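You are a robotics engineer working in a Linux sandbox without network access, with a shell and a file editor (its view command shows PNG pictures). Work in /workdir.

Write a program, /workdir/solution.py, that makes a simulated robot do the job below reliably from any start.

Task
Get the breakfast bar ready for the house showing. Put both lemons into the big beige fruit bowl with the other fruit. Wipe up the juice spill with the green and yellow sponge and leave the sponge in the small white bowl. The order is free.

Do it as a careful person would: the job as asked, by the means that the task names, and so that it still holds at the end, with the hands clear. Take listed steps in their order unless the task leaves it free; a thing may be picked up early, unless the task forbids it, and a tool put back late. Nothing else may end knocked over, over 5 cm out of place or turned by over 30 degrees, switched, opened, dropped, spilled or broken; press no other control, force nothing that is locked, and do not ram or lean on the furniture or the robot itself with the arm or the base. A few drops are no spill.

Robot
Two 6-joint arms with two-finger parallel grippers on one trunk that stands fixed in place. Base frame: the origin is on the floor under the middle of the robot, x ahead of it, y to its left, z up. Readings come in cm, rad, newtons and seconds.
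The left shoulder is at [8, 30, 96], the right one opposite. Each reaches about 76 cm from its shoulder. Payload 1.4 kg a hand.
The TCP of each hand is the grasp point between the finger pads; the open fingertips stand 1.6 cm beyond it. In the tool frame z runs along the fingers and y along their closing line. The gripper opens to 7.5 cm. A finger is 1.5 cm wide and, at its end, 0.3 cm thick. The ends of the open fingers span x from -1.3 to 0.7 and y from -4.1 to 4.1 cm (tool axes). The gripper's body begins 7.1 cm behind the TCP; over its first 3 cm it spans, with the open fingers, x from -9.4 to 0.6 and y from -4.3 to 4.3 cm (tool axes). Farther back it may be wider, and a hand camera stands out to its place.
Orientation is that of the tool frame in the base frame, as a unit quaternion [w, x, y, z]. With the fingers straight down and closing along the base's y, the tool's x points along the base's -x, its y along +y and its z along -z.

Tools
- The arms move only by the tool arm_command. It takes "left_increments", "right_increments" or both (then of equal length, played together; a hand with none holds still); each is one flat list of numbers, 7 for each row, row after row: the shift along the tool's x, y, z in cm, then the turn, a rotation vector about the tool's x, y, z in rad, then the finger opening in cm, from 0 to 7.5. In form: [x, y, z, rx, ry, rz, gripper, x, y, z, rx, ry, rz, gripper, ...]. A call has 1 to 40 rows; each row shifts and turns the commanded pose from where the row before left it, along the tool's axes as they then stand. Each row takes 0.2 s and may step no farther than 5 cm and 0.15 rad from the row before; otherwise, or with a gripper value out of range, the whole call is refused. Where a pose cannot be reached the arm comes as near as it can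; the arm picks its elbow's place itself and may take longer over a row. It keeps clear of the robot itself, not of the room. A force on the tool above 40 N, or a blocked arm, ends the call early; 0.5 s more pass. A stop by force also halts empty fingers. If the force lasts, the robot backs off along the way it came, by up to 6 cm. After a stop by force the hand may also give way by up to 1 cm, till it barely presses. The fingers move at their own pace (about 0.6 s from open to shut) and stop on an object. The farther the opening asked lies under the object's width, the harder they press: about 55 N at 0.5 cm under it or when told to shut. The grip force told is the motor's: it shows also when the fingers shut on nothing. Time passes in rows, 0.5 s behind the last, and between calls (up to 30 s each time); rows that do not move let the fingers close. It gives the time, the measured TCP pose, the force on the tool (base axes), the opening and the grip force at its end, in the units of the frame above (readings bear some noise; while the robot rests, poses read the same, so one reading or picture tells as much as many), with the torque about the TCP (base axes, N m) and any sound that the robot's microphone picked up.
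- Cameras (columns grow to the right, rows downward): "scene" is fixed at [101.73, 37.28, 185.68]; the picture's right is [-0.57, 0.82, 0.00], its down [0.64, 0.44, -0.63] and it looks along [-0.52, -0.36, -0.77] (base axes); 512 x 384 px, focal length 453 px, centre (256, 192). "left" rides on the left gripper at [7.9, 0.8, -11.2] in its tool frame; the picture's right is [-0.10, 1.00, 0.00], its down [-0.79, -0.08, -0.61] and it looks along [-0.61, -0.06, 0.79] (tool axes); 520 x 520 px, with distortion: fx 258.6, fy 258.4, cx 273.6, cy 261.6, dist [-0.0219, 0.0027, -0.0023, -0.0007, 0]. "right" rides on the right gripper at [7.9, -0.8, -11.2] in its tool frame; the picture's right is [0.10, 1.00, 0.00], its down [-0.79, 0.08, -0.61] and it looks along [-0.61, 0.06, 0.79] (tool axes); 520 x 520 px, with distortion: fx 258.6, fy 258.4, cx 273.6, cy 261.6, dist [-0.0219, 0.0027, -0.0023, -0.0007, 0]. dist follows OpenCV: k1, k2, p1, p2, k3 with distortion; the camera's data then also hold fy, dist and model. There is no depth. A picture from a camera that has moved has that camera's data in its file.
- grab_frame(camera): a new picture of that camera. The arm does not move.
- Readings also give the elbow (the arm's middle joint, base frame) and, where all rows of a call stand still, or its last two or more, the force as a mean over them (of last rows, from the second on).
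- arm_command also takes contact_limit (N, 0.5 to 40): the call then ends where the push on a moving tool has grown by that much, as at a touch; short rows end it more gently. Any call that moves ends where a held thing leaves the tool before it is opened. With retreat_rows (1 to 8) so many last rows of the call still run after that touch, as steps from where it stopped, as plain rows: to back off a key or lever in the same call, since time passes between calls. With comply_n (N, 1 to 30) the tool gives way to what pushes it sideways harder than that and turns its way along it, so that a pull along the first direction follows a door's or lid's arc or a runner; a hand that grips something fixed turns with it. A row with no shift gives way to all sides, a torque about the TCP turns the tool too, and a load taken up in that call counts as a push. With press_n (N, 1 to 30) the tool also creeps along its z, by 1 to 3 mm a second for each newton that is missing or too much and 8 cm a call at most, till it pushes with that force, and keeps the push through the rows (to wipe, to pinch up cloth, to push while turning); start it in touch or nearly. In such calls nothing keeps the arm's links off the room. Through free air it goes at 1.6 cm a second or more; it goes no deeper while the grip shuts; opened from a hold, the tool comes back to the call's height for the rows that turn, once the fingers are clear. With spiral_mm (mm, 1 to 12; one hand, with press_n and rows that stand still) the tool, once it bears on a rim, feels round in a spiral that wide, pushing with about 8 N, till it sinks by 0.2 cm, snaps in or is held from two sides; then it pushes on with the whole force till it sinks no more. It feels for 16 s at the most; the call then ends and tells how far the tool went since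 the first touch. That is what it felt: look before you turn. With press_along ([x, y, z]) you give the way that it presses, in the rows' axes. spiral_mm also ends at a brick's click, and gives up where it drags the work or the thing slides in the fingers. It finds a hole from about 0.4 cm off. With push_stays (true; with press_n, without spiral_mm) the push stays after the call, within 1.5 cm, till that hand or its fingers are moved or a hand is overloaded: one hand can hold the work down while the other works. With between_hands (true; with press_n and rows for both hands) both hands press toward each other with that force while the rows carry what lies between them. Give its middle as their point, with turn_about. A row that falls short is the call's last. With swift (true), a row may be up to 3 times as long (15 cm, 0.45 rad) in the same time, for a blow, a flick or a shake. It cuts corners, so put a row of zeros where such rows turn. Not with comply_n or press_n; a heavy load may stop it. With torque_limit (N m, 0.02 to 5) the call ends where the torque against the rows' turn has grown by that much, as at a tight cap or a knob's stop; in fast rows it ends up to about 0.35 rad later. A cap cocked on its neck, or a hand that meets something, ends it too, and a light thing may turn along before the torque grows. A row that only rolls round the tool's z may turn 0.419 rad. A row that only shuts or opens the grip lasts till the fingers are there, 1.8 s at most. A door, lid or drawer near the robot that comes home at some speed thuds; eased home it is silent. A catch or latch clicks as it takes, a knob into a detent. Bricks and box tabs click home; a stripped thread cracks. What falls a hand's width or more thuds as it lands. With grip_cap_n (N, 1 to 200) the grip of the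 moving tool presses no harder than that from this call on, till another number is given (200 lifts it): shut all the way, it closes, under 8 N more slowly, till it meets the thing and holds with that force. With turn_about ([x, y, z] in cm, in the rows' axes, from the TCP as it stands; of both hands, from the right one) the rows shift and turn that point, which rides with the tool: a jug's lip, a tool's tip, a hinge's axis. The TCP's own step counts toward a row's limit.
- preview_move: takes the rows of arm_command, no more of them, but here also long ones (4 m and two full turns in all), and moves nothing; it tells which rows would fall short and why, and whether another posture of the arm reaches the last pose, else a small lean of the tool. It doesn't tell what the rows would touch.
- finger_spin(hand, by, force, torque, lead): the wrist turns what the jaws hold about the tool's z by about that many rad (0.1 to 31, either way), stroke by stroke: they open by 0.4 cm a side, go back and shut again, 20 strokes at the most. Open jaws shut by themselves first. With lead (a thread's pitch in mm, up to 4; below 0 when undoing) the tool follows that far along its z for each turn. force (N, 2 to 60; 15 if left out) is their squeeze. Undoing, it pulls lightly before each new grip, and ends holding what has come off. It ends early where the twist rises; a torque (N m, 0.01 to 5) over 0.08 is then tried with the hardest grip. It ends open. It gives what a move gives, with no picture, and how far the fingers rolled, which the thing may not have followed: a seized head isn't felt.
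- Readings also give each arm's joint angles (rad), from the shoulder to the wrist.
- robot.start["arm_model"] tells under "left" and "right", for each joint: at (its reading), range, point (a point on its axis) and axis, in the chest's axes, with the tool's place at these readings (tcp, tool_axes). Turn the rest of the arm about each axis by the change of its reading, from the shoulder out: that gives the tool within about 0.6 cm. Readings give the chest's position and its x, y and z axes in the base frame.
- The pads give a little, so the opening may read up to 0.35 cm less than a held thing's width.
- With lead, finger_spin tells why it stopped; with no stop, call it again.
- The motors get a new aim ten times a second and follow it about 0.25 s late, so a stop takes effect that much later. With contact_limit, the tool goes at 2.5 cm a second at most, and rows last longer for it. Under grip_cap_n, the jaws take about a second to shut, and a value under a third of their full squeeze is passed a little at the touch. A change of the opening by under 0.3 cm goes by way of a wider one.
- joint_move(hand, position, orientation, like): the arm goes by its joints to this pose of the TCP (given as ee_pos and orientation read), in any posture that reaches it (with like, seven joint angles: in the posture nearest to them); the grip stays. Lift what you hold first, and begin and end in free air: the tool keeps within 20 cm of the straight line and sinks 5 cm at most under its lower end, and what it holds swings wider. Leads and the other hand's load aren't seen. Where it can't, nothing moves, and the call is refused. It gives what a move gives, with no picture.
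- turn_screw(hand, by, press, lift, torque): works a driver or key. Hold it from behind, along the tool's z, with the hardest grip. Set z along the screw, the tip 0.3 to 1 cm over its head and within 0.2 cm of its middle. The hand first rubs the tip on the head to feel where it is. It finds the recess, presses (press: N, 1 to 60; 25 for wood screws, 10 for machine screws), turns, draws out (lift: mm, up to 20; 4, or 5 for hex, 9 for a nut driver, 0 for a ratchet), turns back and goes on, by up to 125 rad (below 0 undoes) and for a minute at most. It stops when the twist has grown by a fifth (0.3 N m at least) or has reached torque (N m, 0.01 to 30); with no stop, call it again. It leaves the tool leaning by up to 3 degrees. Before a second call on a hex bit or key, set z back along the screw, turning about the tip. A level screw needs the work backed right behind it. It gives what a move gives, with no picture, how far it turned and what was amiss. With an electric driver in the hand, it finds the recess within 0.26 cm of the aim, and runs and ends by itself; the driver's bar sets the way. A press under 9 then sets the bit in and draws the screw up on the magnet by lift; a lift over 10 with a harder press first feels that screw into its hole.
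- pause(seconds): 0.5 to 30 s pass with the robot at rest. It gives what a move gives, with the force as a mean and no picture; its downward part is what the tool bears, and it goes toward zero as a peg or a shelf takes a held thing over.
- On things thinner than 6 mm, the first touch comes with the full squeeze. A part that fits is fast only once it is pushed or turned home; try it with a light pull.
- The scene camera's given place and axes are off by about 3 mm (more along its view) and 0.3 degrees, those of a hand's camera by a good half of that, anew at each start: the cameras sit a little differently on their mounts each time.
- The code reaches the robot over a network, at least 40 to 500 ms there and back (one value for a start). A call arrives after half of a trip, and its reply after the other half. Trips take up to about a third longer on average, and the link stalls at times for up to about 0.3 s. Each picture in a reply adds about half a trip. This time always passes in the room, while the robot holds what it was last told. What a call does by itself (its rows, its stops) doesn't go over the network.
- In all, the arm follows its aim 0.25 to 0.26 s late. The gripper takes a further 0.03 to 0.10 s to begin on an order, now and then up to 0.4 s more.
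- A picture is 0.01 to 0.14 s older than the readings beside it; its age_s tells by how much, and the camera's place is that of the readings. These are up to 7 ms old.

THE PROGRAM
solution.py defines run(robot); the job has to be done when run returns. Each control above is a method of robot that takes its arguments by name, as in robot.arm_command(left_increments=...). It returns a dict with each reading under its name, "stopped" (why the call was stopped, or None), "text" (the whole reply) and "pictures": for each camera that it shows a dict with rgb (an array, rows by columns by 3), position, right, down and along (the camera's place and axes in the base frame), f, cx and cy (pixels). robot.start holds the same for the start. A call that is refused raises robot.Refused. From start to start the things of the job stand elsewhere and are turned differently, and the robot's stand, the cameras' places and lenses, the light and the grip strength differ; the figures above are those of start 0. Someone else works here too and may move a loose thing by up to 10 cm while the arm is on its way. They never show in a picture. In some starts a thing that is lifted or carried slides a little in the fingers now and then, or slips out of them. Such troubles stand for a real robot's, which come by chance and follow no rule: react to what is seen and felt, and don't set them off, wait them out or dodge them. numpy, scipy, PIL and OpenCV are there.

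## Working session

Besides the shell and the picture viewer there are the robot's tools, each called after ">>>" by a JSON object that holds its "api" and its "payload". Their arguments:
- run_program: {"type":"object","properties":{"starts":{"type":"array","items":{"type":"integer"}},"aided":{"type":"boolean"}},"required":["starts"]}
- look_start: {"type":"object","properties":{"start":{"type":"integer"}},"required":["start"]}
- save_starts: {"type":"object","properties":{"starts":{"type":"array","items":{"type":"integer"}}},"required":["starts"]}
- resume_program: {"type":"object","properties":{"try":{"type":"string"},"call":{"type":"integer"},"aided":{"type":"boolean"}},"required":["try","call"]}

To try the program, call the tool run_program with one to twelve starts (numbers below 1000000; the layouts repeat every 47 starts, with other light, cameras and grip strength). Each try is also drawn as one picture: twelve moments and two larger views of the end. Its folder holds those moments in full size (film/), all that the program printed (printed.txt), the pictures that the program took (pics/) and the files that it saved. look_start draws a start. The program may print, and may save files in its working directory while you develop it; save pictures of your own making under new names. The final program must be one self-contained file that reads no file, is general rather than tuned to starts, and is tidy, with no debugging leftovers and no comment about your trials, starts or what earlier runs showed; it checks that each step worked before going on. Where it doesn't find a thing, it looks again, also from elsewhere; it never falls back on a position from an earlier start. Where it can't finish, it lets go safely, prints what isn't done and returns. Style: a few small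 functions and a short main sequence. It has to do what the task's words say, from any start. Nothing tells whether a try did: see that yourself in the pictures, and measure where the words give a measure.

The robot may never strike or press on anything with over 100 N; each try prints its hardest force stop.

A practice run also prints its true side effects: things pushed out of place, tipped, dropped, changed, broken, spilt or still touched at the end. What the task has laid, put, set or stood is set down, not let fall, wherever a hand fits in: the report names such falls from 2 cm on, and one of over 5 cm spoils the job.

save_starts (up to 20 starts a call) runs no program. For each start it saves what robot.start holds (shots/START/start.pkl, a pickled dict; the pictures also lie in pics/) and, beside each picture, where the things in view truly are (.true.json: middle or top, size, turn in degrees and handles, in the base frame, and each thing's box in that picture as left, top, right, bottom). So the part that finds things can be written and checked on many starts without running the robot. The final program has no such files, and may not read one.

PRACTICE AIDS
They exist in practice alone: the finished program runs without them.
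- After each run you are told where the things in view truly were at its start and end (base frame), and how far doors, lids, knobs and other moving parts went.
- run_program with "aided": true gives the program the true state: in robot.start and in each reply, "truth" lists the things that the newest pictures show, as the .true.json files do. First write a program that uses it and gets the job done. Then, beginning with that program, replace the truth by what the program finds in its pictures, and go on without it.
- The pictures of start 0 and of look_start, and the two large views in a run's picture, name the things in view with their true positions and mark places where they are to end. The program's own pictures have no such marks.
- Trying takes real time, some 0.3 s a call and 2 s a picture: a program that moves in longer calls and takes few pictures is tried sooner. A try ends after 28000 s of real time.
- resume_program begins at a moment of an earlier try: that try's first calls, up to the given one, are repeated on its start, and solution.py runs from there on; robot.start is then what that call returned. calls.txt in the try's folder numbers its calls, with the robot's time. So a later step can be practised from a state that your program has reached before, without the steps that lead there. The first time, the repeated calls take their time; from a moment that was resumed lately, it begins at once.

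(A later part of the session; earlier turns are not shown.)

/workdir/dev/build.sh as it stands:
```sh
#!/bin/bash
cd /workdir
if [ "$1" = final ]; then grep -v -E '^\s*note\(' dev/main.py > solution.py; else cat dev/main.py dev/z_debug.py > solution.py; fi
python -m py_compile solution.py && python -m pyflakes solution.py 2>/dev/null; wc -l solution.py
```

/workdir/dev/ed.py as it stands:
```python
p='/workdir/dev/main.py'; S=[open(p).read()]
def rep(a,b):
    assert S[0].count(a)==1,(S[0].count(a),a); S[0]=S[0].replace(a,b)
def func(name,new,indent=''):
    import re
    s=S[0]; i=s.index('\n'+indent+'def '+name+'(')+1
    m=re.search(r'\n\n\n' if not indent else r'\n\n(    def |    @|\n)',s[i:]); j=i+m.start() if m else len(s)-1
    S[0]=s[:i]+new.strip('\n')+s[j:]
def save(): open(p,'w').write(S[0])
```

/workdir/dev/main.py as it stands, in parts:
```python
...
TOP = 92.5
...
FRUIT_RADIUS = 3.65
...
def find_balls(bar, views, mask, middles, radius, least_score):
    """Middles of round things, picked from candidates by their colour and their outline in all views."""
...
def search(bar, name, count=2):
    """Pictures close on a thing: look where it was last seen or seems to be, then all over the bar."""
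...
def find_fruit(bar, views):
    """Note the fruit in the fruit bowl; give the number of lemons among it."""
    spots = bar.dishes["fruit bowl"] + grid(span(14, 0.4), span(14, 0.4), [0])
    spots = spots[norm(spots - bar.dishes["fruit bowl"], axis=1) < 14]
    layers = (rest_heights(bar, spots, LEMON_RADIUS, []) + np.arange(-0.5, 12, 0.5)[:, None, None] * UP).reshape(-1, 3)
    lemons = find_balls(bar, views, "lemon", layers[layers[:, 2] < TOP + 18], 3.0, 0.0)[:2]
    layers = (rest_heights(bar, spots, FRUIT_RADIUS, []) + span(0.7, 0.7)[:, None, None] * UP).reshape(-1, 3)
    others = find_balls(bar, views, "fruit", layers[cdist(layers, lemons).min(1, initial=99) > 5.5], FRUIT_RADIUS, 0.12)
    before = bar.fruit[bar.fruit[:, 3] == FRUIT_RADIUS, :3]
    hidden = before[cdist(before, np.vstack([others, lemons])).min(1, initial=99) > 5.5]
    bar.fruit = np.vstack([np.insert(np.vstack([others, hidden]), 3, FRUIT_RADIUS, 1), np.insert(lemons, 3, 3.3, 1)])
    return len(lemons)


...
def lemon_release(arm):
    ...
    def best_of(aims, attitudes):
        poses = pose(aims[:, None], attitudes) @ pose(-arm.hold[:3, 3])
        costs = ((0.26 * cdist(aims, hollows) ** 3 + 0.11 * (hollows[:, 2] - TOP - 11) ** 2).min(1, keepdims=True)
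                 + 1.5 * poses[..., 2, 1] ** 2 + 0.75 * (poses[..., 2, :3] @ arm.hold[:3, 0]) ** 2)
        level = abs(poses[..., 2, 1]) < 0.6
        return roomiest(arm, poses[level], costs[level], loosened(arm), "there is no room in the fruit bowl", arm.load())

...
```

```bash
cd /workdir; tail -8 /tmp/o_now.txt; sed -i 's/0.11 \* (hollows\[:, 2\] - TOP - 11) \*\* 2/0.25 * (hollows[:, 2] - TOP - 11) ** 2/' dev/main.py; grep -n "TOP - 11" dev/main.py; dev/build.sh; python - <<'E'
import glob,re,collections,random
tried=set(int(re.search(r'start(\d+)',d)[1]) for d in glob.glob('/workdir/runs/*start*'))
c=collections.Counter(int(re.search(r'start(\d+)',d)[1])%47 for d in glob.glob('/workdir/runs/0[3-5]*start*'))
print(sorted((c[i],i) for i in range(47)))
random.seed(54)
out=[]
for _,l in sorted((c[i],i) for i in range(43))[:24]:
    while True:
        s=l+47*random.randrange(100,21000)
        if s not in tried: break
    out.append(s)
print(out)
E
```

```text
now 858804.1 [67.  1.] rest 14.2 [1.32 0.55 0.3  0.44 1.38]
now 64 
   fall  [0.5  0.59 0.87 1.18 1.37 1.68 2.38] 
   wall  [-0.01  0.24  0.44  0.64  0.76  0.93  1.05] 
   fruit [-0.21  0.05  0.18  0.35  0.51  0.63  1.06] 
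   loadf [-0.46 -0.33 -0.26 -0.09  0.24  0.71  0.99] 
   loadw [-0.14 -0.05  0.15  0.53  1.05  6.3   6.9 ]
high 11
899:        costs = ((0.26 * cdist(aims, hollows) ** 3 + 0.25 * (hollows[:, 2] - TOP - 11) ** 2).min(1, keepdims=True)
1272 solution.py
[(0, 43), (0, 44), (0, 45), (0, 46), (1, 31), (1, 35), (1, 36), (1, 37), (1, 38), (1, 39), (1, 40), (1, 41), (1, 42), (2, 9), (2, 16), (2, 18), (2, 22), (2, 23), (2, 24), (2, 30), (3, 2), (3, 5), (3, 6), (3, 10), (3, 12), (3, 14), (3, 17), (3, 19), (3, 28), (3, 29), (3, 33), (3, 34), (4, 3), (4, 4), (4, 8), (4, 11), (4, 25), (5, 0), (5, 7), (5, 20), (5, 27), (6, 1), (6, 21), (8, 13), (8, 15), (8, 26), (10, 32)]
[216419, 680736, 861123, 463551, 748607, 755564, 590548, 342013, 692352, 513014, 893909, 593158, 326249, 312761, 90969, 768057, 850044, 702091, 925201, 144817, 839620, 528482, 799017, 456342]
```

>>> {"api": "run_program", "payload": {"starts": [216419,680736,861123,463551,748607,755564,590548,342013,692352,513014,893909,593158]}}

```text
start 216419: the program ran to its end; ended at 598 s after 349 calls; force stops 0; side effects: none; picture: runs/054_start216419/film.png
truly, at the start (base frame, cm): lemon middle [55.2, 38.7, 96.2], turned 63.0 degrees; fruit bowl middle [67.0, 6.0, 100.5], turned 90.0 degrees; lemon middle [64.5, 36.8, 95.8], turned 140.0 degrees; sponge middle [55.7, -18.6, 94.1]; cereal bowl middle [55.6, -33.8, 95.9], turned 175.0 degrees; side plate middle [61.0, 36.0, 93.5], turned 90.0 degrees; orange middle [59.2, -0.5, 101.8], turned 22.0 degrees
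truly, at the end (base frame, cm): lemon middle [56.5, 13.3, 104.5], turned 59.0 degrees; fruit bowl middle [67.0, 6.0, 100.5], turned 90.0 degrees; lemon middle [55.3, 4.7, 103.4], turned 5.0 degrees; sponge middle [55.6, -33.8, 96.5]; cereal bowl middle [55.6, -33.8, 95.9], turned 175.0 degrees; side plate middle [61.0, 36.0, 93.5], turned 90.0 degrees; orange middle [62.9, 15.1, 101.6], turned -53.0 degrees; apple middle [59.3, 8.7, 100.0], turned -152.0 degrees

start 680736: the program ran to its end; ended at 477 s after 273 calls; force stops 0; side effects: none; picture: runs/054_start680736/film.png
truly, at the start (base frame, cm): lemon middle [45.2, 43.7, 96.2], turned 63.0 degrees; fruit bowl middle [57.0, 11.0, 100.5], turned 90.0 degrees; lemon middle [54.5, 41.8, 95.8], turned 140.0 degrees; sponge middle [35.8, -16.6, 94.1]; cereal bowl middle [55.8, -37.1, 95.9], turned 179.0 degrees; side plate middle [51.0, 41.0, 93.5], turned 90.0 degrees; orange middle [52.8, 20.1, 101.6], turned -53.0 degrees; apple middle [49.3, 13.7, 100.0], turned -152.0 degrees
truly, at the end (base frame, cm): lemon middle [46.6, 18.4, 104.2], turned 46.0 degrees; fruit bowl middle [57.0, 11.0, 100.5], turned 90.0 degrees; lemon middle [44.9, 9.6, 103.1], turned 133.0 degrees; sponge middle [55.8, -37.1, 96.5]; cereal bowl middle [55.8, -37.1, 95.9], turned 179.0 degrees; side plate middle [51.0, 41.0, 93.5], turned 90.0 degrees; orange middle [53.0, 20.2, 101.6], turned -51.0 degrees; apple middle [49.4, 13.8, 100.0], turned -153.0 degrees; orange middle [56.0, 15.4, 97.7], turned 90.0 degrees; orange middle [49.2, 4.4, 101.8], turned 21.0 degrees; orange middle [53.5, 8.4, 97.5], turned 132.0 degrees; apple middle [63.0, 16.3, 99.4], turned -50.0 degrees; orange middle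 [60.8, 9.4, 97.6], turned 167.0 degrees; apple middle [57.9, 3.1, 99.6], turned -100.0 degrees

start 861123: the program ran to its end; ended at 449 s after 270 calls; force stops 0; side effects: none; picture: runs/054_start861123/film.png
truly, at the start (base frame, cm): lemon middle [55.2, 33.7, 96.2], turned 63.0 degrees; fruit bowl middle [67.0, 1.0, 100.5], turned 90.0 degrees; lemon middle [64.5, 31.8, 95.8], turned 140.0 degrees; sponge middle [48.3, -34.9, 94.1]; cereal bowl middle [65.8, -41.0, 95.9], turned -5.0 degrees; side plate middle [61.0, 31.0, 93.5], turned 90.0 degrees; orange middle [59.2, -5.5, 101.8], turned 22.0 degrees; orange middle [62.8, 10.1, 101.6], turned -53.0 degrees; apple middle [59.3, 3.7, 100.0], turned -152.0 degrees; orange middle [65.9, 5.4, 97.7], turned 90.0 degrees; orange middle [63.5, -1.5, 97.5], turned 132.0 degrees
truly, at the end (base frame, cm): lemon middle [56.5, 8.0, 104.7], turned 68.0 degrees; fruit bowl middle [67.0, 1.0, 100.5], turned 90.0 degrees; lemon middle [54.9, -1.0, 103.8], turned -85.0 degrees; sponge middle [65.9, -41.2, 96.5]; cereal bowl middle [65.8, -41.0, 95.9], turned -5.0 degrees; side plate middle [61.0, 31.0, 93.5], turned 90.0 degrees; orange middle [59.2, -5.5, 101.7], turned 22.0 degrees; orange middle [62.9, 10.1, 101.6], turned -53.0 degrees

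start 463551: the program ran to its end; ended at 420 s after 255 calls; force stops 0; side effects: none; picture: runs/054_start463551/film.png
truly, at the start (base frame, cm): lemon middle [45.2, 33.7, 96.2], turned 63.0 degrees; fruit bowl middle [57.0, 1.0, 100.5], turned 90.0 degrees; lemon middle [54.5, 31.8, 95.8], turned 140.0 degrees; sponge middle [37.7, -23.8, 94.1]; cereal bowl middle [44.8, -51.5, 95.9], turned 94.0 degrees; side plate middle [51.0, 31.0, 93.5], turned 90.0 degrees
truly, at the end (base frame, cm): lemon middle [46.5, 8.4, 104.3], turned 37.0 degrees; fruit bowl middle [57.0, 1.0, 100.5], turned 90.0 degrees; lemon middle [56.9, 1.3, 102.3], turned -40.0 degrees; sponge middle [45.0, -51.3, 96.6]; cereal bowl middle [44.8, -51.5, 95.9], turned 94.0 degrees; side plate middle [51.0, 31.0, 93.5], turned 90.0 degrees; orange middle [52.9, 10.2, 101.6], turned -52.0 degrees; orange middle [49.1, -5.5, 101.7], turned 22.0 degrees; apple middle [49.4, 3.8, 100.0], turned -153.0 degrees; apple middle [57.9, -6.9, 99.6], turned -100.0 degrees; orange middle [56.0, 5.4, 97.7], turned 90.0 degrees; orange middle [53.5, -1.5, 97.5], turned 132.0 degrees

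start 748607: the program ran to its end; ended at 466 s after 275 calls; force stops 0; side effects: none; picture: runs/054_start748607/film.png
truly, at the start (base frame, cm): lemon middle [45.2, 43.7, 96.2], turned 63.0 degrees; fruit bowl middle [57.0, 11.0, 100.5], turned 90.0 degrees; lemon middle [54.5, 41.8, 95.8], turned 140.0 degrees; sponge middle [40.8, -13.9, 94.1]; cereal bowl middle [56.5, -36.1, 95.9], turned -16.0 degrees; side plate middle [51.0, 41.0, 93.5], turned 90.0 degrees; orange middle [52.8, 20.1, 101.6], turned -53.0 degrees; apple middle [49.3, 13.7, 100.0], turned -152.0 degrees
truly, at the end (base frame, cm): lemon middle [46.6, 18.5, 104.1], turned 24.0 degrees; fruit bowl middle [57.0, 11.0, 100.5], turned 90.0 degrees; lemon middle [56.9, 11.0, 102.5], turned 49.0 degrees; sponge middle [56.5, -36.2, 96.5]; cereal bowl middle [56.5, -36.1, 95.9], turned -16.0 degrees; side plate middle [51.0, 41.0, 93.5], turned 90.0 degrees; orange middle [53.1, 20.2, 101.6], turned -50.0 degrees; apple middle [49.4, 13.8, 100.0], turned -153.0 degrees; orange middle [56.0, 15.4, 97.7], turned 89.0 degrees; orange middle [49.2, 4.5, 101.8], turned 22.0 degrees; orange middle [53.5, 8.5, 97.5], turned 132.0 degrees; apple middle [63.0, 16.3, 99.4], turned -51.0 degrees; orange middle [60.8, 9.4, 97.6], turned 167.0 degrees

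start 755564: the program ran to its end; ended at 471 s after 258 calls; force stops 0; side effects: none; picture: runs/054_start755564/film.png
truly, at the start (base frame, cm): lemon middle [45.2, 33.7, 96.2], turned 63.0 degrees; fruit bowl middle [57.0, 1.0, 100.5], turned 90.0 degrees; lemon middle [54.5, 31.8, 95.8], turned 140.0 degrees; sponge middle [39.2, -23.2, 94.1]; cereal bowl middle [54.9, -41.5, 95.9], turned 29.0 degrees; side plate middle [51.0, 31.0, 93.5], turned 90.0 degrees; orange middle [52.8, 10.1, 101.6], turned -53.0 degrees
truly, at the end (base frame, cm): lemon middle [46.6, 8.6, 104.2], turned 36.0 degrees; fruit bowl middle [57.0, 1.0, 100.5], turned 90.0 degrees; lemon middle [44.9, -0.4, 103.1], turned 125.0 degrees; sponge middle [55.0, -41.6, 96.5]; cereal bowl middle [54.9, -41.5, 95.9], turned 29.0 degrees; side plate middle [51.0, 31.0, 93.5], turned 90.0 degrees; orange middle [53.1, 10.2, 101.6], turned -50.0 degrees; orange middle [49.2, -5.5, 101.8], turned 21.0 degrees; apple middle [49.4, 3.8, 100.0], turned -153.0 degrees; apple middle [57.9, -6.9, 99.6], turned -100.0 degrees; orange middle [56.0, 5.4, 97.7], turned 89.0 degrees; orange middle [53.5, -1.5, 97.5], turned 132.0 degrees

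start 590548: the program ran to its end; ended at 519 s after 260 calls; force stops 0; side effects: none; picture: runs/054_start590548/film.png
truly, at the start (base frame, cm): lemon middle [55.2, 43.7, 96.2], turned 63.0 degrees; fruit bowl middle [67.0, 11.0, 100.5], turned 90.0 degrees; lemon middle [64.5, 41.8, 95.8], turned 140.0 degrees; sponge middle [54.7, -13.3, 94.1]; cereal bowl middle [55.3, -32.1, 95.9], turned 49.0 degrees; side plate middle [61.0, 41.0, 93.5], turned 90.0 degrees
truly, at the end (base frame, cm): lemon middle [54.9, 9.6, 103.1], turned 59.0 degrees; fruit bowl middle [67.0, 11.0, 100.5], turned 90.0 degrees; lemon middle [55.2, 5.1, 106.8], turned 28.0 degrees; sponge middle [55.4, -32.0, 96.5]; cereal bowl middle [55.3, -32.1, 95.9], turned 48.0 degrees; side plate middle [61.0, 41.0, 93.5], turned 90.0 degrees; orange middle [63.0, 20.2, 101.6], turned -51.0 degrees; apple middle [59.4, 13.8, 100.0], turned -152.0 degrees; orange middle [66.0, 15.4, 97.7], turned 90.0 degrees; orange middle [59.2, 4.4, 101.8], turned 21.0 degrees

start 342013: the program ran to its end; ended at 442 s after 261 calls; force stops 0; side effects: none; picture: runs/054_start342013/film.png
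truly, at the start (base frame, cm): lemon middle [55.2, 38.7, 96.2], turned 63.0 degrees; fruit bowl middle [67.0, 6.0, 100.5], turned 90.0 degrees; lemon middle [64.5, 36.8, 95.8], turned 140.0 degrees; sponge middle [55.7, -19.1, 94.1]; cereal bowl middle [56.4, -43.6, 95.9], turned 3.0 degrees; side plate middle [61.0, 36.0, 93.5], turned 90.0 degrees; orange middle [59.2, -0.5, 101.8], turned 22.0 degrees
truly, at the end (base frame, cm): lemon middle [54.9, 4.4, 103.3], turned 36.0 degrees; fruit bowl middle [67.0, 6.0, 100.5], turned 90.0 degrees; lemon middle [57.0, 13.1, 104.6], turned 89.0 degrees; sponge middle [56.5, -43.6, 96.5]; cereal bowl middle [56.4, -43.6, 95.9], turned 3.0 degrees; side plate middle [61.0, 36.0, 93.5], turned 90.0 degrees; orange middle [62.9, 15.1, 101.6], turned -53.0 degrees; apple middle [59.3, 8.7, 100.0], turned -152.0 degrees

start 692352: the program ran to its end; ended at 423 s after 252 calls; force stops 0; side effects: none; picture: runs/054_start692352/film.png
truly, at the start (base frame, cm): lemon middle [45.2, 43.7, 96.2], turned 63.0 degrees; fruit bowl middle [57.0, 11.0, 100.5], turned 90.0 degrees; lemon middle [54.5, 41.8, 95.8], turned 140.0 degrees; sponge middle [42.3, -13.2, 94.1]; cereal bowl middle [52.5, -39.6, 95.9], turned 61.0 degrees; side plate middle [51.0, 41.0, 93.5], turned 90.0 degrees
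truly, at the end (base frame, cm): lemon middle [46.6, 18.6, 104.0], turned 21.0 degrees; fruit bowl middle [57.0, 11.0, 100.5], turned 90.0 degrees; lemon middle [45.0, 9.8, 103.2], turned 115.0 degrees; sponge middle [52.6, -39.5, 96.6]; cereal bowl middle [52.5, -39.6, 95.9], turned 61.0 degrees; side plate middle [51.0, 41.0, 93.5], turned 90.0 degrees; orange middle [53.1, 20.2, 101.6], turned -49.0 degrees; apple middle [49.5, 13.9, 100.0], turned -154.0 degrees; orange middle [56.0, 15.4, 97.7], turned 88.0 degrees; orange middle [49.2, 4.5, 101.7], turned 22.0 degrees; orange middle [53.5, 8.5, 97.5], turned 131.0 degrees; apple middle [63.0, 16.3, 99.4], turned -49.0 degrees; orange middle [60.8, 9.4, 97.6], turned 167.0 degrees; apple middle [57.9, 3.1, 99.6], turned -100.0 degrees

start 513014: the program ran to its end; ended at 518 s after 261 calls; force stops 0; side effects: none; picture: runs/054_start513014/film.png
truly, at the start (base frame, cm): lemon middle [50.2, 33.7, 96.2], turned 63.0 degrees; fruit bowl middle [62.0, 1.0, 100.5], turned 90.0 degrees; lemon middle [59.5, 31.8, 95.8], turned 140.0 degrees; sponge middle [48.9, -25.3, 94.1]; cereal bowl middle [47.9, -48.3, 95.9], turned 119.0 degrees; side plate middle [56.0, 31.0, 93.5], turned 90.0 degrees; orange middle [54.2, -5.5, 101.8], turned 22.0 degrees; orange middle [58.5, -1.5, 97.5], turned 132.0 degrees; apple middle [62.9, -6.9, 99.6], turned -100.0 degrees; apple middle [54.3, 3.7, 100.0], turned -152.0 degrees; orange middle [60.9, 5.4, 97.7], turned 90.0 degrees; orange middle [65.8, -0.6, 97.6], turned 167.0 degrees
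truly, at the end (base frame, cm): lemon middle [51.6, 8.4, 104.3], turned 43.0 degrees; fruit bowl middle [62.0, 1.0, 100.5], turned 90.0 degrees; lemon middle [50.0, -0.4, 103.0], turned 126.0 degrees; sponge middle [48.1, -48.4, 96.5]; cereal bowl middle [47.9, -48.3, 95.9], turned 119.0 degrees; side plate middle [56.0, 31.0, 93.5], turned 90.0 degrees; orange middle [58.0, 10.2, 101.6], turned -51.0 degrees; orange middle [54.2, -5.6, 101.8], turned 22.0 degrees; apple middle [54.4, 3.8, 100.0], turned -152.0 degrees

start 893909: the program ran to its end; ended at 512 s after 256 calls; force stops 0; side effects: none; picture: runs/054_start893909/film.png
truly, at the start (base frame, cm): lemon middle [45.2, 43.7, 96.2], turned 63.0 degrees; fruit bowl middle [57.0, 11.0, 100.5], turned 90.0 degrees; lemon middle [54.5, 41.8, 95.8], turned 140.0 degrees; sponge middle [37.1, -19.7, 94.1]; cereal bowl middle [55.4, -36.6, 95.9], turned 82.0 degrees; side plate middle [51.0, 41.0, 93.5], turned 90.0 degrees; orange middle [52.8, 20.1, 101.6], turned -53.0 degrees; apple middle [49.3, 13.7, 100.0], turned -152.0 degrees
truly, at the end (base frame, cm): lemon middle [46.5, 18.3, 104.3], turned 37.0 degrees; fruit bowl middle [57.0, 11.0, 100.5], turned 90.0 degrees; lemon middle [57.0, 11.1, 102.4], turned 36.0 degrees; sponge middle [55.7, -36.6, 96.6]; cereal bowl middle [55.4, -36.6, 95.9], turned 82.0 degrees; side plate middle [51.0, 41.0, 93.5], turned 90.0 degrees; orange middle [53.0, 20.2, 101.6], turned -51.0 degrees; apple middle [49.4, 13.8, 100.0], turned -153.0 degrees; orange middle [56.0, 15.4, 97.7], turned 89.0 degrees; orange middle [49.2, 4.5, 101.8], turned 21.0 degrees; orange middle [53.5, 8.5, 97.5], turned 132.0 degrees; apple middle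 [62.9, 16.3, 99.4], turned -50.0 degrees; orange middle [60.8, 9.4, 97.6], turned 166.0 degrees; apple middle [57.9, 3.1, 99.6], turned -100.0 degrees

start 593158: the program ran to its end; ended at 495 s after 261 calls; force stops 0; side effects: none; picture: runs/054_start593158/film.png
truly, at the start (base frame, cm): lemon middle [45.2, 33.7, 96.2], turned 63.0 degrees; fruit bowl middle [57.0, 1.0, 100.5], turned 90.0 degrees; lemon middle [54.5, 31.8, 95.8], turned 140.0 degrees; sponge middle [35.8, -22.8, 94.1]; cereal bowl middle [46.7, -45.1, 95.9], turned 124.0 degrees; side plate middle [51.0, 31.0, 93.5], turned 90.0 degrees; orange middle [52.8, 10.1, 101.6], turned -53.0 degrees
truly, at the end (base frame, cm): lemon middle [46.7, 8.5, 103.8], turned 45.0 degrees; fruit bowl middle [57.0, 1.0, 100.5], turned 90.0 degrees; lemon middle [45.1, -0.1, 103.1], turned 110.0 degrees; sponge middle [46.9, -45.1, 96.5]; cereal bowl middle [46.7, -45.1, 95.9], turned 124.0 degrees; side plate middle [51.0, 31.0, 93.5], turned 90.0 degrees; orange middle [53.3, 10.3, 101.6], turned -49.0 degrees; orange middle [49.2, -5.5, 101.7], turned 22.0 degrees; apple middle [49.6, 3.9, 99.9], turned -156.0 degrees; apple middle [58.0, -6.9, 99.6], turned -101.0 degrees; orange middle [56.0, 5.4, 97.7], turned 86.0 degrees; orange middle [53.5, -1.6, 97.5], turned 131.0 degrees
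```

```bash
cd /workdir; for d in runs/054_*; do echo $d $(grep -E "Trouble|NOT DONE|left over" $d/printed.txt|tr '\n' ';'); done; python dev/endview.py 054; grep -E "hollows|plan|=====|ball " runs/054_start590548/printed.txt | head -60
```

```text
runs/054_start216419 left over 0 43 39;Trouble: the spill cannot be reached with this hold; left over 0 58 39; left over 0 3 0;
runs/054_start342013 left over 0 2 0;
runs/054_start463551 left over 0 7 0;
runs/054_start513014 left over 0 0 0;
runs/054_start590548 left over 0 2 0;
runs/054_start593158 left over 0 61 0;
runs/054_start680736 left over 0 3 0;
runs/054_start692352 left over 0 0 0;
runs/054_start748607 left over 0 2 2; left over 0 0 0;
runs/054_start755564 left over 0 20 0;
runs/054_start861123 left over 0 0 0;
runs/054_start893909 left over 0 0 0;
    ===== get_ready
    ball lemon [55.5 42.5 96.1] 0.61
    ball lemon [64.5 40.5 96.1] 0.55
    ===== put_away_lemons
    ball fruit [ 62.54  18.45 102.08] 0.56
    ball fruit [ 58.94   3.25 101.99] 0.52
    ball fruit [ 59.34  12.05 100.3 ] 0.45
    ball fruit [ 67.74   1.65 100.34] 0.45
    ball fruit [ 72.54  14.85 100.14] 0.42
    ball fruit [63.34  6.45 97.9 ] 0.37
    ball fruit [66.14 14.05 97.67] 0.26
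    ball fruit [70.94  8.05 97.6 ] 0.26
    ball lemon [55.  42.5 96.1] 0.62
    ball lemon [64.5 40.5 96.1] 0.57
    plan 0.31 0.79 [55.15 42.53 95.81] y [0.09 0.99 0.13] z [ 0.82  0.   -0.57] gap 0.6
    hollows [[-10.5, 7.0, 11.6], [-12.0, -1.2, 11.0], [2.0, 10.5, 9.0], [-0.2, 0.0, 10.0], [-4.0, -11.5, 11.0], [7.2, -6.8, 7.9], [9.8, 0.0, 7.8]]
    plan 0.6 1.26 [ 54.8    8.39 104.47] y [ 0.14  0.98 -0.17] z [ 0.65 -0.22 -0.73] gap 0.53
    plan 0.64 1.16 [ 54.8    8.09 104.47] y [ 0.14  0.98 -0.17] z [ 0.65 -0.22 -0.73] gap 0.59
    ===== put_away_lemons
    ball lemon [ 55.34   8.05 102.81] 0.54
    ball fruit [ 62.54  18.45 102.08] 0.52
    ball fruit [63.34  6.85 97.76] 0.38
    ball fruit [73.34 14.45 99.6 ] 0.35
    ball fruit [68.14  1.25 99.29] 0.34
    ball fruit [67.34 13.65 96.9 ] 0.34
    ball fruit [71.34  7.25 97.3 ] 0.33
    ball fruit [ 58.94   2.85 101.6 ] 0.31
    ball fruit [60.54 12.85 99.86] 0.25
    ball fruit [ 55.34  15.65 106.72] 0.14
    ball lemon [64.5 40.5 96.1] 0.57
    plan 0.09 0.37 [64.31 40.27 95.71] y [-0.62  0.78 -0.07] z [ 0.59  0.41 -0.7 ] gap 0.69
    hollows [[-12.2, -6.5, 14.1], [1.0, 5.2, 10.8], [2.2, 9.7, 8.2], [0.5, 0.0, 9.6], [-3.2, -11.5, 10.7], [7.5, -7.0, 8.3], [10.0, -0.8, 8.0]]
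    plan 3.63 4.37 [ 55.39   3.66 106.86] y [ 0.63  0.72 -0.31] z [ 0.49 -0.67 -0.56] gap 0.5
    plan 3.67 4.02 [ 55.74   3.43 106.83] y [ 0.55  0.81 -0.22] z [ 0.58 -0.55 -0.6 ] gap 0.66
    ===== put_away_lemons
    ball lemon [ 55.34   8.05 102.81] 0.51
    ball lemon [ 54.94   3.65 107.23] 0.44
    ball fruit [ 62.54  18.45 102.08] 0.47
    ball fruit [73.34 14.45 99.6 ] 0.37
    ball fruit [68.14  1.25 99.99] 0.33
    ball fruit [ 59.74  12.05 100.1 ] 0.33
    ball fruit [63.34  6.85 97.76] 0.31
    ball fruit [71.34  7.25 97.3 ] 0.27
    ball fruit [ 54.54  14.05 107.62] 0.22
    ball fruit [ 59.34   2.45 101.57] 0.2
    ===== free_hands
    ===== wipe_up_spill
    plan 2.1 2.1 [ 54.32 -14.93  95.26] y [-0.    1.    0.01] z [ 0.74  0.01 -0.68] gap 1.28
    ===== wipe_up_spill
    ===== put_away_sponge
    plan 0.98 0.98 [ 55.23 -33.88  97.78] y [-0.2   0.98 -0.01] z [ 0.72  0.14 -0.68] gap 1.1
    ===== put_away_sponge
    ===== free_hands
```

View /tmp/m.png

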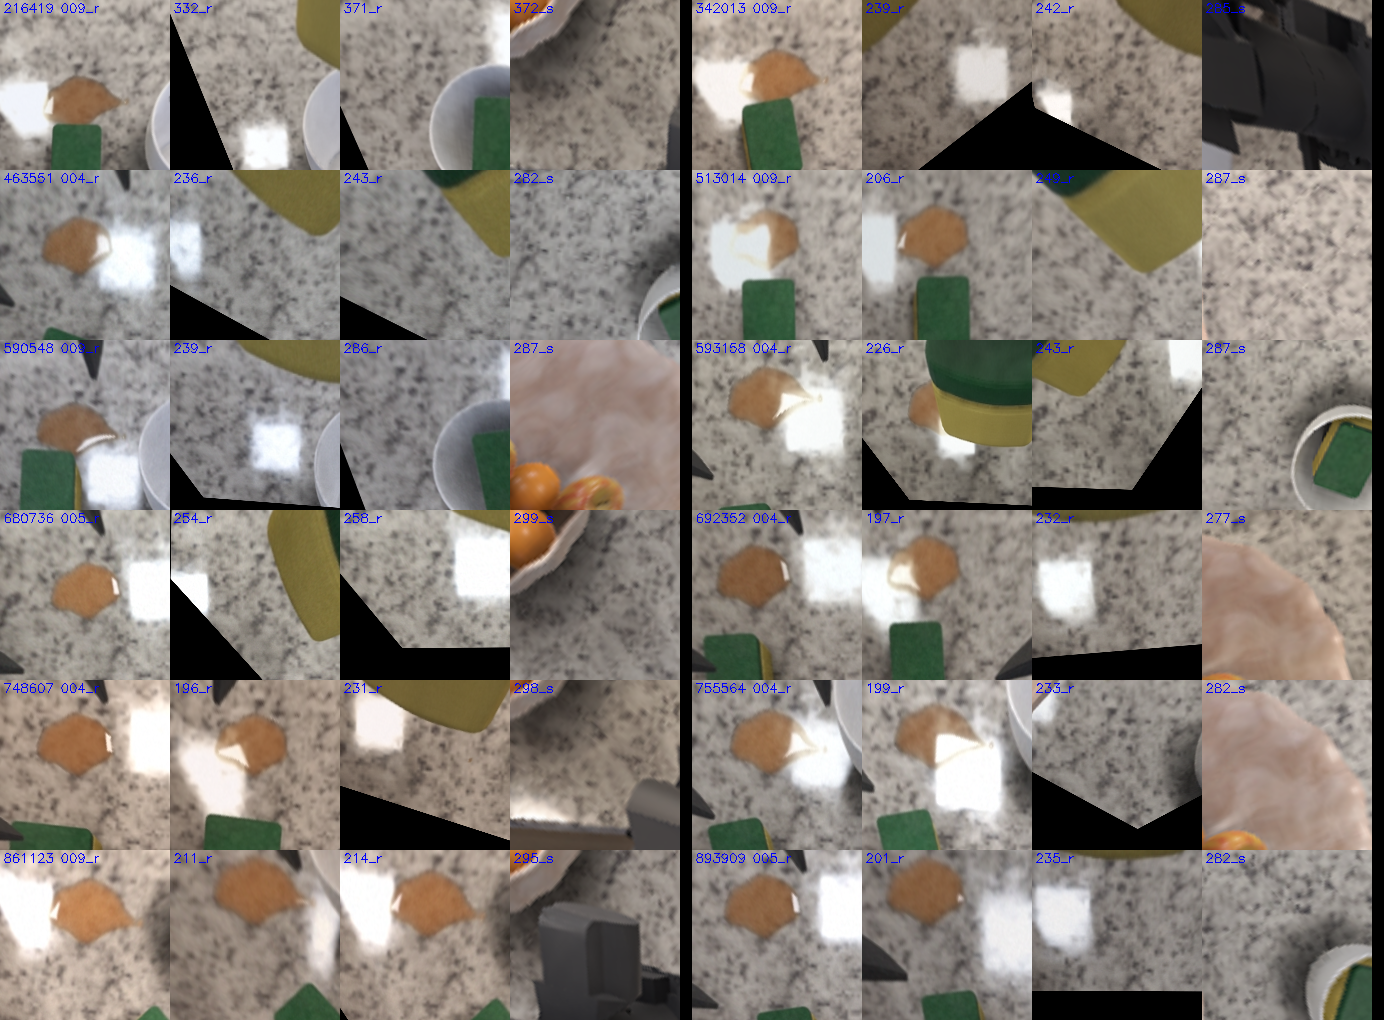

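View /workdir/runs/054_start590548/film.png

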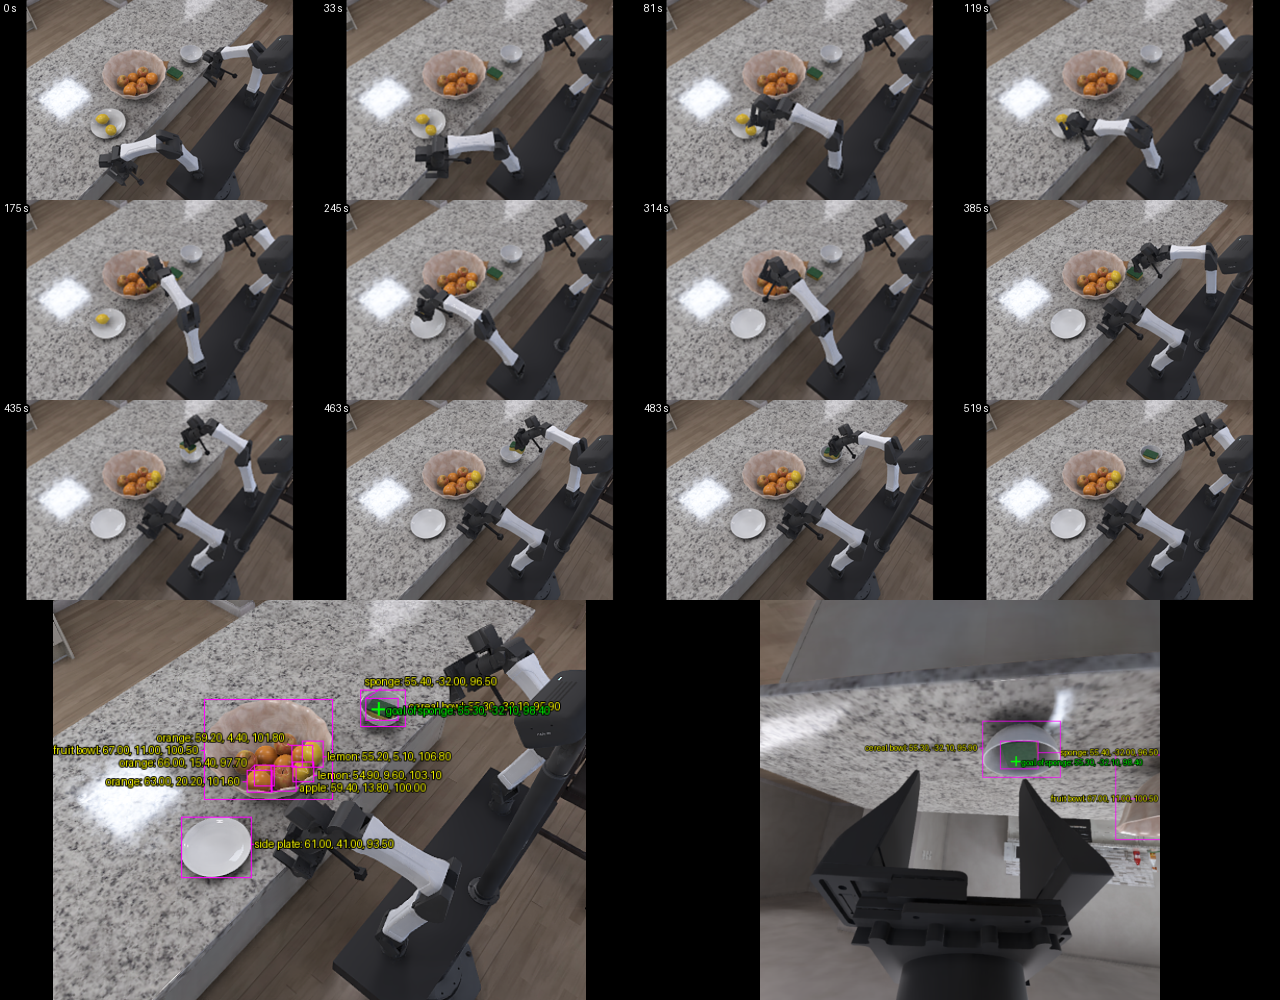

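```bash
cd /workdir; python - <<'E'
import glob,re,numpy as np
R=[]
for f in glob.glob('runs/0[345]*/printed.txt'):
    for l in open(f):
        m=re.search(r'ball fruit \[(.*)\] (\S+)',l)
        if m: R.append([*map(float,m[1].split()),float(m[2]),int(f[5:8]),int(re.search(r'start(\d+)',f)[1])])
R=np.array(R); h=R[:,2]-92.5
for a,b in [(0,6),(6,8),(8,9),(9,10),(10,11),(11,12),(12,13),(13,14),(14,20)]:
    s=R[(h>=a)&(h<b),3]
    print(a,b,len(s),np.percentile(s,[0,1,5,50,95,100]).round(2) if len(s) else '')
np.set_printoptions(suppress=True,linewidth=150)
print(R[h>10.8])
E
cat dev/endview.py; grep -n -E "=====|left over|strokes|look " runs/054_start861123/printed.txt | tail -22; ls runs/054_start861123/pics | grep png | tail -40 | tr '\n' ' '
```

```text
0 6 1169 [0.12 0.14 0.17 0.28 0.39 0.45]
6 8 1179 [0.13 0.16 0.24 0.42 0.53 0.64]
8 9 199 [0.14 0.19 0.27 0.44 0.56 0.61]
9 10 682 [0.14 0.22 0.29 0.49 0.62 0.66]
10 11 34 [0.15 0.15 0.26 0.54 0.61 0.63]
11 12 0 
12 13 0 
13 14 0 
14 20 15 [0.12 0.12 0.13 0.22 0.32 0.38]
[[    44.6       5.8     107.89      0.22     36.   260077.  ]
 [    52.6       8.2     108.79      0.13     34.   387470.  ]
 [    53.46      4.08    108.64      0.22     54.   861123.  ]
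 [    53.46      3.28    109.02      0.22     54.   861123.  ]
 [    54.68     -1.28    108.76      0.25     53.       33.  ]
 [    54.28      5.12    109.17      0.18     53.       33.  ]
 [    54.28      5.52    108.64      0.38     53.       33.  ]
 [    54.68     -1.68    108.99      0.18     53.       33.  ]
 [    55.34     15.65    106.72      0.14     54.   590548.  ]
 [    54.54     14.05    107.62      0.22     54.   590548.  ]
 [    53.4       3.      108.19      0.17     33.   662136.  ]
 [    55.5      -0.73    107.89      0.15     53.   223974.  ]
 [    53.6       8.2     108.19      0.28     35.   200838.  ]
 [    43.79     15.92    108.22      0.29     54.   680736.  ]
 [    44.       15.8     107.89      0.12     32.    18593.  ]]
"""Top-down crops of the spill's place: first good picture, and the last two good ones."""
import sys,glob,json,os; sys.path.insert(0,'/workdir/dev')
from harvest import *
import cv2
m=module(); rows=[]
def pic(f):
    p=json.load(open(f)); p['rgb']=cv2.imread(f[:-4]+'png')[...,::-1].copy(); return p
class Cam(m.View):
    def __init__(s,p):
        f=p['f']; s.lens=np.array([[f,0,p['cx']],[0,f,p['cy']],[0,0,1]]); s.pose=m.pose(p['position'],np.array([p['right'],p['down'],p['along']]).T)
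for d in sorted(sum([glob.glob(f'/workdir/runs/{a}*') for a in sys.argv[1:]],[])):
    fs=sorted(glob.glob(d+'/pics/*.json')); b=m.Bar.__new__(m.Bar); b.dishes={}; b.fruit=np.zeros((0,4))
    m.find_dish(b,[m.View(pic([f for f in fs if 'scene' in f][0]))],'fruit bowl'); c=b.dishes['fruit bowl']+[-1,-26,0]
    ring=c+6*m.RING[::4]; good={'scene':[],'hand':[]}
    for f in fs:
        v=Cam(json.load(open(f))); px=v.project(ring)
        if 'scene' in f: good['scene'].append(f)
        elif not b.hides(v.eye,c+0.7*(ring-c)).any() and (px>5).all() and (px<[515,260]).all() and m.unit(v.eye-c)[2]>0.55: good['hand'].append(f)
    ims=[]
    for f in (good['hand'][0],good['hand'][-2],good['hand'][-1],good['scene'][-1]):
        p=pic(f)
        if 'scene' in f: p['rgb']=cv2.imread(sorted(glob.glob(d+'/film/*'))[-1])[...,::-1].copy()
        v=m.View(p); n=170; g=m.grid(np.linspace(12,-12,n),np.linspace(12,-12,n),[0]).reshape(n,n,3)+c
        im=cv2.remap(v.rgb,v.project(g).astype(np.float32),None,cv2.INTER_LINEAR)
        cv2.putText(im,(d.split('start')[-1]+' ' if not ims else '')+os.path.basename(f)[:5],(3,12),0,0.42,(0,0,255)); ims.append(im)
    rows.append(np.hstack(ims+[np.zeros((n,12,3),np.uint8)]))
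rows+=[0*rows[0]]*(len(rows)%2)
cv2.imwrite('/tmp/m.png',np.vstack([np.hstack(rows[i:i+2]) for i in range(0,len(rows),2)])[...,::-1])
402:    look [ 67.06   0.88 101.92] side [-0.51  0.35  0.79] -0.6
408:    look [ 67.06   0.88 101.92] side [-0.83 -0.08  0.55] -0.35
427:    ===== free_hands
430:    ===== wipe_up_spill
431:    look [ 66.78 -25.15  92.5 ] side [-0.65  0.25  0.72] -0.72
439:    look [ 66.78 -25.15  92.5 ] side [-0.67 -0.3   0.68] -0.61
449:    look [ 65.9  -41.01  96.52] side [-0.38  0.11  0.92] -0.55
457:    look [ 65.9  -41.01  96.52] side [-0.69 -0.35  0.63] -0.26
467:    look [ 48.45 -35.07  94.12] side [-0.55 -0.23  0.8 ] -0.8
475:    look [ 48.45 -35.07  94.12] side [-0.36  0.51  0.78] -0.78
511:    strokes 0.82 1.89 [0.22 0.98 0.  ] [[-7.7,-5.4],[-4.6,-4.7],[-2.3,-3.8],[1.4,-3.2],[-2.8,-3.0],[-5.0,-3.2],[-4.3,0.2],[-0.2,-0.7],[2.6,-1.3],[2.4,0.9],[1.0,1.2],[-2.4,2.0],[-2.3,2.7],[2.0,2.4],[2.0,2.4]]
538:    ===== wipe_up_spill
539:    look [ 66.77 -25.27  92.5 ] side [-0.75  0.06  0.66] -0.65
547:    look [ 66.77 -25.27  92.5 ] side [-0.64 -0.53  0.56] -0.55
556:    left over 0 0 0
557:    ===== put_away_sponge
558:    look [ 65.87 -40.99  96.52] side [-0.82  0.35  0.46] -0.06
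566:    look [ 65.87 -40.99  96.52] side [-0.83 -0.33  0.46] 0.02
641:    ===== put_away_sponge
642:    look [ 65.95 -40.99  96.52] side [-0.33  0.21  0.92] -0.55
650:    look [ 65.95 -40.99  96.52] side [-0.37 -0.33  0.87] -0.42
661:    ===== free_hands
170_left.png 171_scene.png 187_left.png 191_left.png 192_scene.png 196_right.png 200_right.png 201_scene.png 204_right.png 207_right.png 208_scene.png 211_right.png 214_right.png 215_scene.png 218_right.png 219_scene.png 222_right.png 233_right.png 234_scene.png 238_right.png 239_scene.png 246_right.png 249_right.png 250_scene.png 253_right.png 256_right.png 257_scene.png 260_right.png 261_scene.png 264_right.png 265_scene.png 268_right.png 269_scene.png 272_right.png 273_scene.png 277_right.png 278_scene.png 290_right.png 294_right.png 295_scene.png 
```

```bash
cd /workdir/dev; cat > /tmp/e.py <<'E'
from ed import *
rep('''    others = find_balls(bar, views, "fruit", layers[cdist(layers, lemons).min(1, initial=99) > 5.5], FRUIT_RADIUS, 0.12)
''','''    layers = layers[(layers[:, 2] < TOP + 12) & (cdist(layers, lemons).min(1, initial=99) > 5.5)]
    others = find_balls(bar, views, "fruit", layers, FRUIT_RADIUS, 0.12)
''')
save()
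E
PYTHONPATH=. python /tmp/e.py; cd ..; python - <<'E'
import cv2,numpy as np
d='runs/054_start861123/pics/'
a=[cv2.resize(cv2.imread(d+n+'.png'),(460,460)) for n in ('196_right','246_right','249_right')]
d='runs/054_start216419/pics/'
import glob
cv2.imwrite('/tmp/m.png',np.hstack(a))
E
grep -E "=====|left over|strokes|Trouble|plan|spill " runs/054_start216419/printed.txt | tail -28
```

```text
    plan 1.72 2.33 [ 57.28  11.85 105.86] y [0.18 0.97 0.16] z [ 0.78 -0.04 -0.62] gap 0.57
    plan 1.12 1.51 [ 56.68  12.48 105.88] y [0.34 0.93 0.12] z [ 0.7  -0.17 -0.69] gap 0.64
    ===== put_away_lemons
    plan 0.14 0.62 [64.89 36.38 95.56] y [-0.56  0.82 -0.07] z [ 0.61  0.37 -0.7 ] gap 0.6
    plan 1.77 3.49 [ 54.97   3.12 105.09] y [ 0.37  0.86 -0.34] z [ 0.6  -0.5  -0.62] gap 0.24
    plan 1.32 2.39 [ 54.9    3.09 104.83] y [ 0.35  0.83 -0.44] z [ 0.52 -0.56 -0.64] gap 0.4
    ===== put_away_lemons
    ===== free_hands
    ===== wipe_up_spill
    spill 698 [array([ 66.89, -20.3 ,  92.5 ])] [ 8.1 11.7  0. ]
    plan 3.68 3.68 [ 55.99 -18.79  95.01] y [ 0.1   0.99 -0.  ] z [ 0.7  -0.07 -0.71] gap 1.04
    strokes 0.81 2.95 [-0.01  1.    0.  ] [[0.7,-3.5],[0.7,-3.5],[0.7,-3.5],[0.7,-2.1],[0.7,-2.1],[-1.4,-0.7],[-4.2,1.4],[-0.0,1.4],[0.7,0.0],[-0.0,2.8],[-2.1,2.8],[-6.3,4.2]]
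    ===== wipe_up_spill
    left over 0 43 39
    strokes 0.81 8.69 [0.52 0.85 0.  ] [[-5.0,3.9],[-2.9,3.4],[-2.9,3.4],[-2.9,3.4],[-2.9,3.4],[-3.1,4.3]]
    plan 0.13 0.13 [ 56.24 -18.06  95.05] y [0.24 0.97 0.  ] z [ 0.7  -0.18 -0.69] gap 1.11
Trouble: the spill cannot be reached with this hold
    ===== wipe_up_spill
    left over 0 58 39
    plan 6.19 6.58 [ 56.33 -18.05  94.91] y [0.23 0.97 0.01] z [ 0.77 -0.18 -0.61] gap 0.64
    strokes 0.94 3.32 [0.52 0.86 0.  ] [[-4.4,3.5],[-2.9,3.4],[1.1,1.8],[1.1,1.8],[0.9,2.8],[-1.5,4.2]]
    ===== wipe_up_spill
    left over 0 3 0
    ===== put_away_sponge
    plan 1.04 1.05 [ 56.2  -33.95  97.3 ] y [0.08 1.   0.  ] z [ 0.72 -0.06 -0.7 ] gap 0.93
    ===== put_away_sponge
    ===== free_hands
Done: spill wiped up
```

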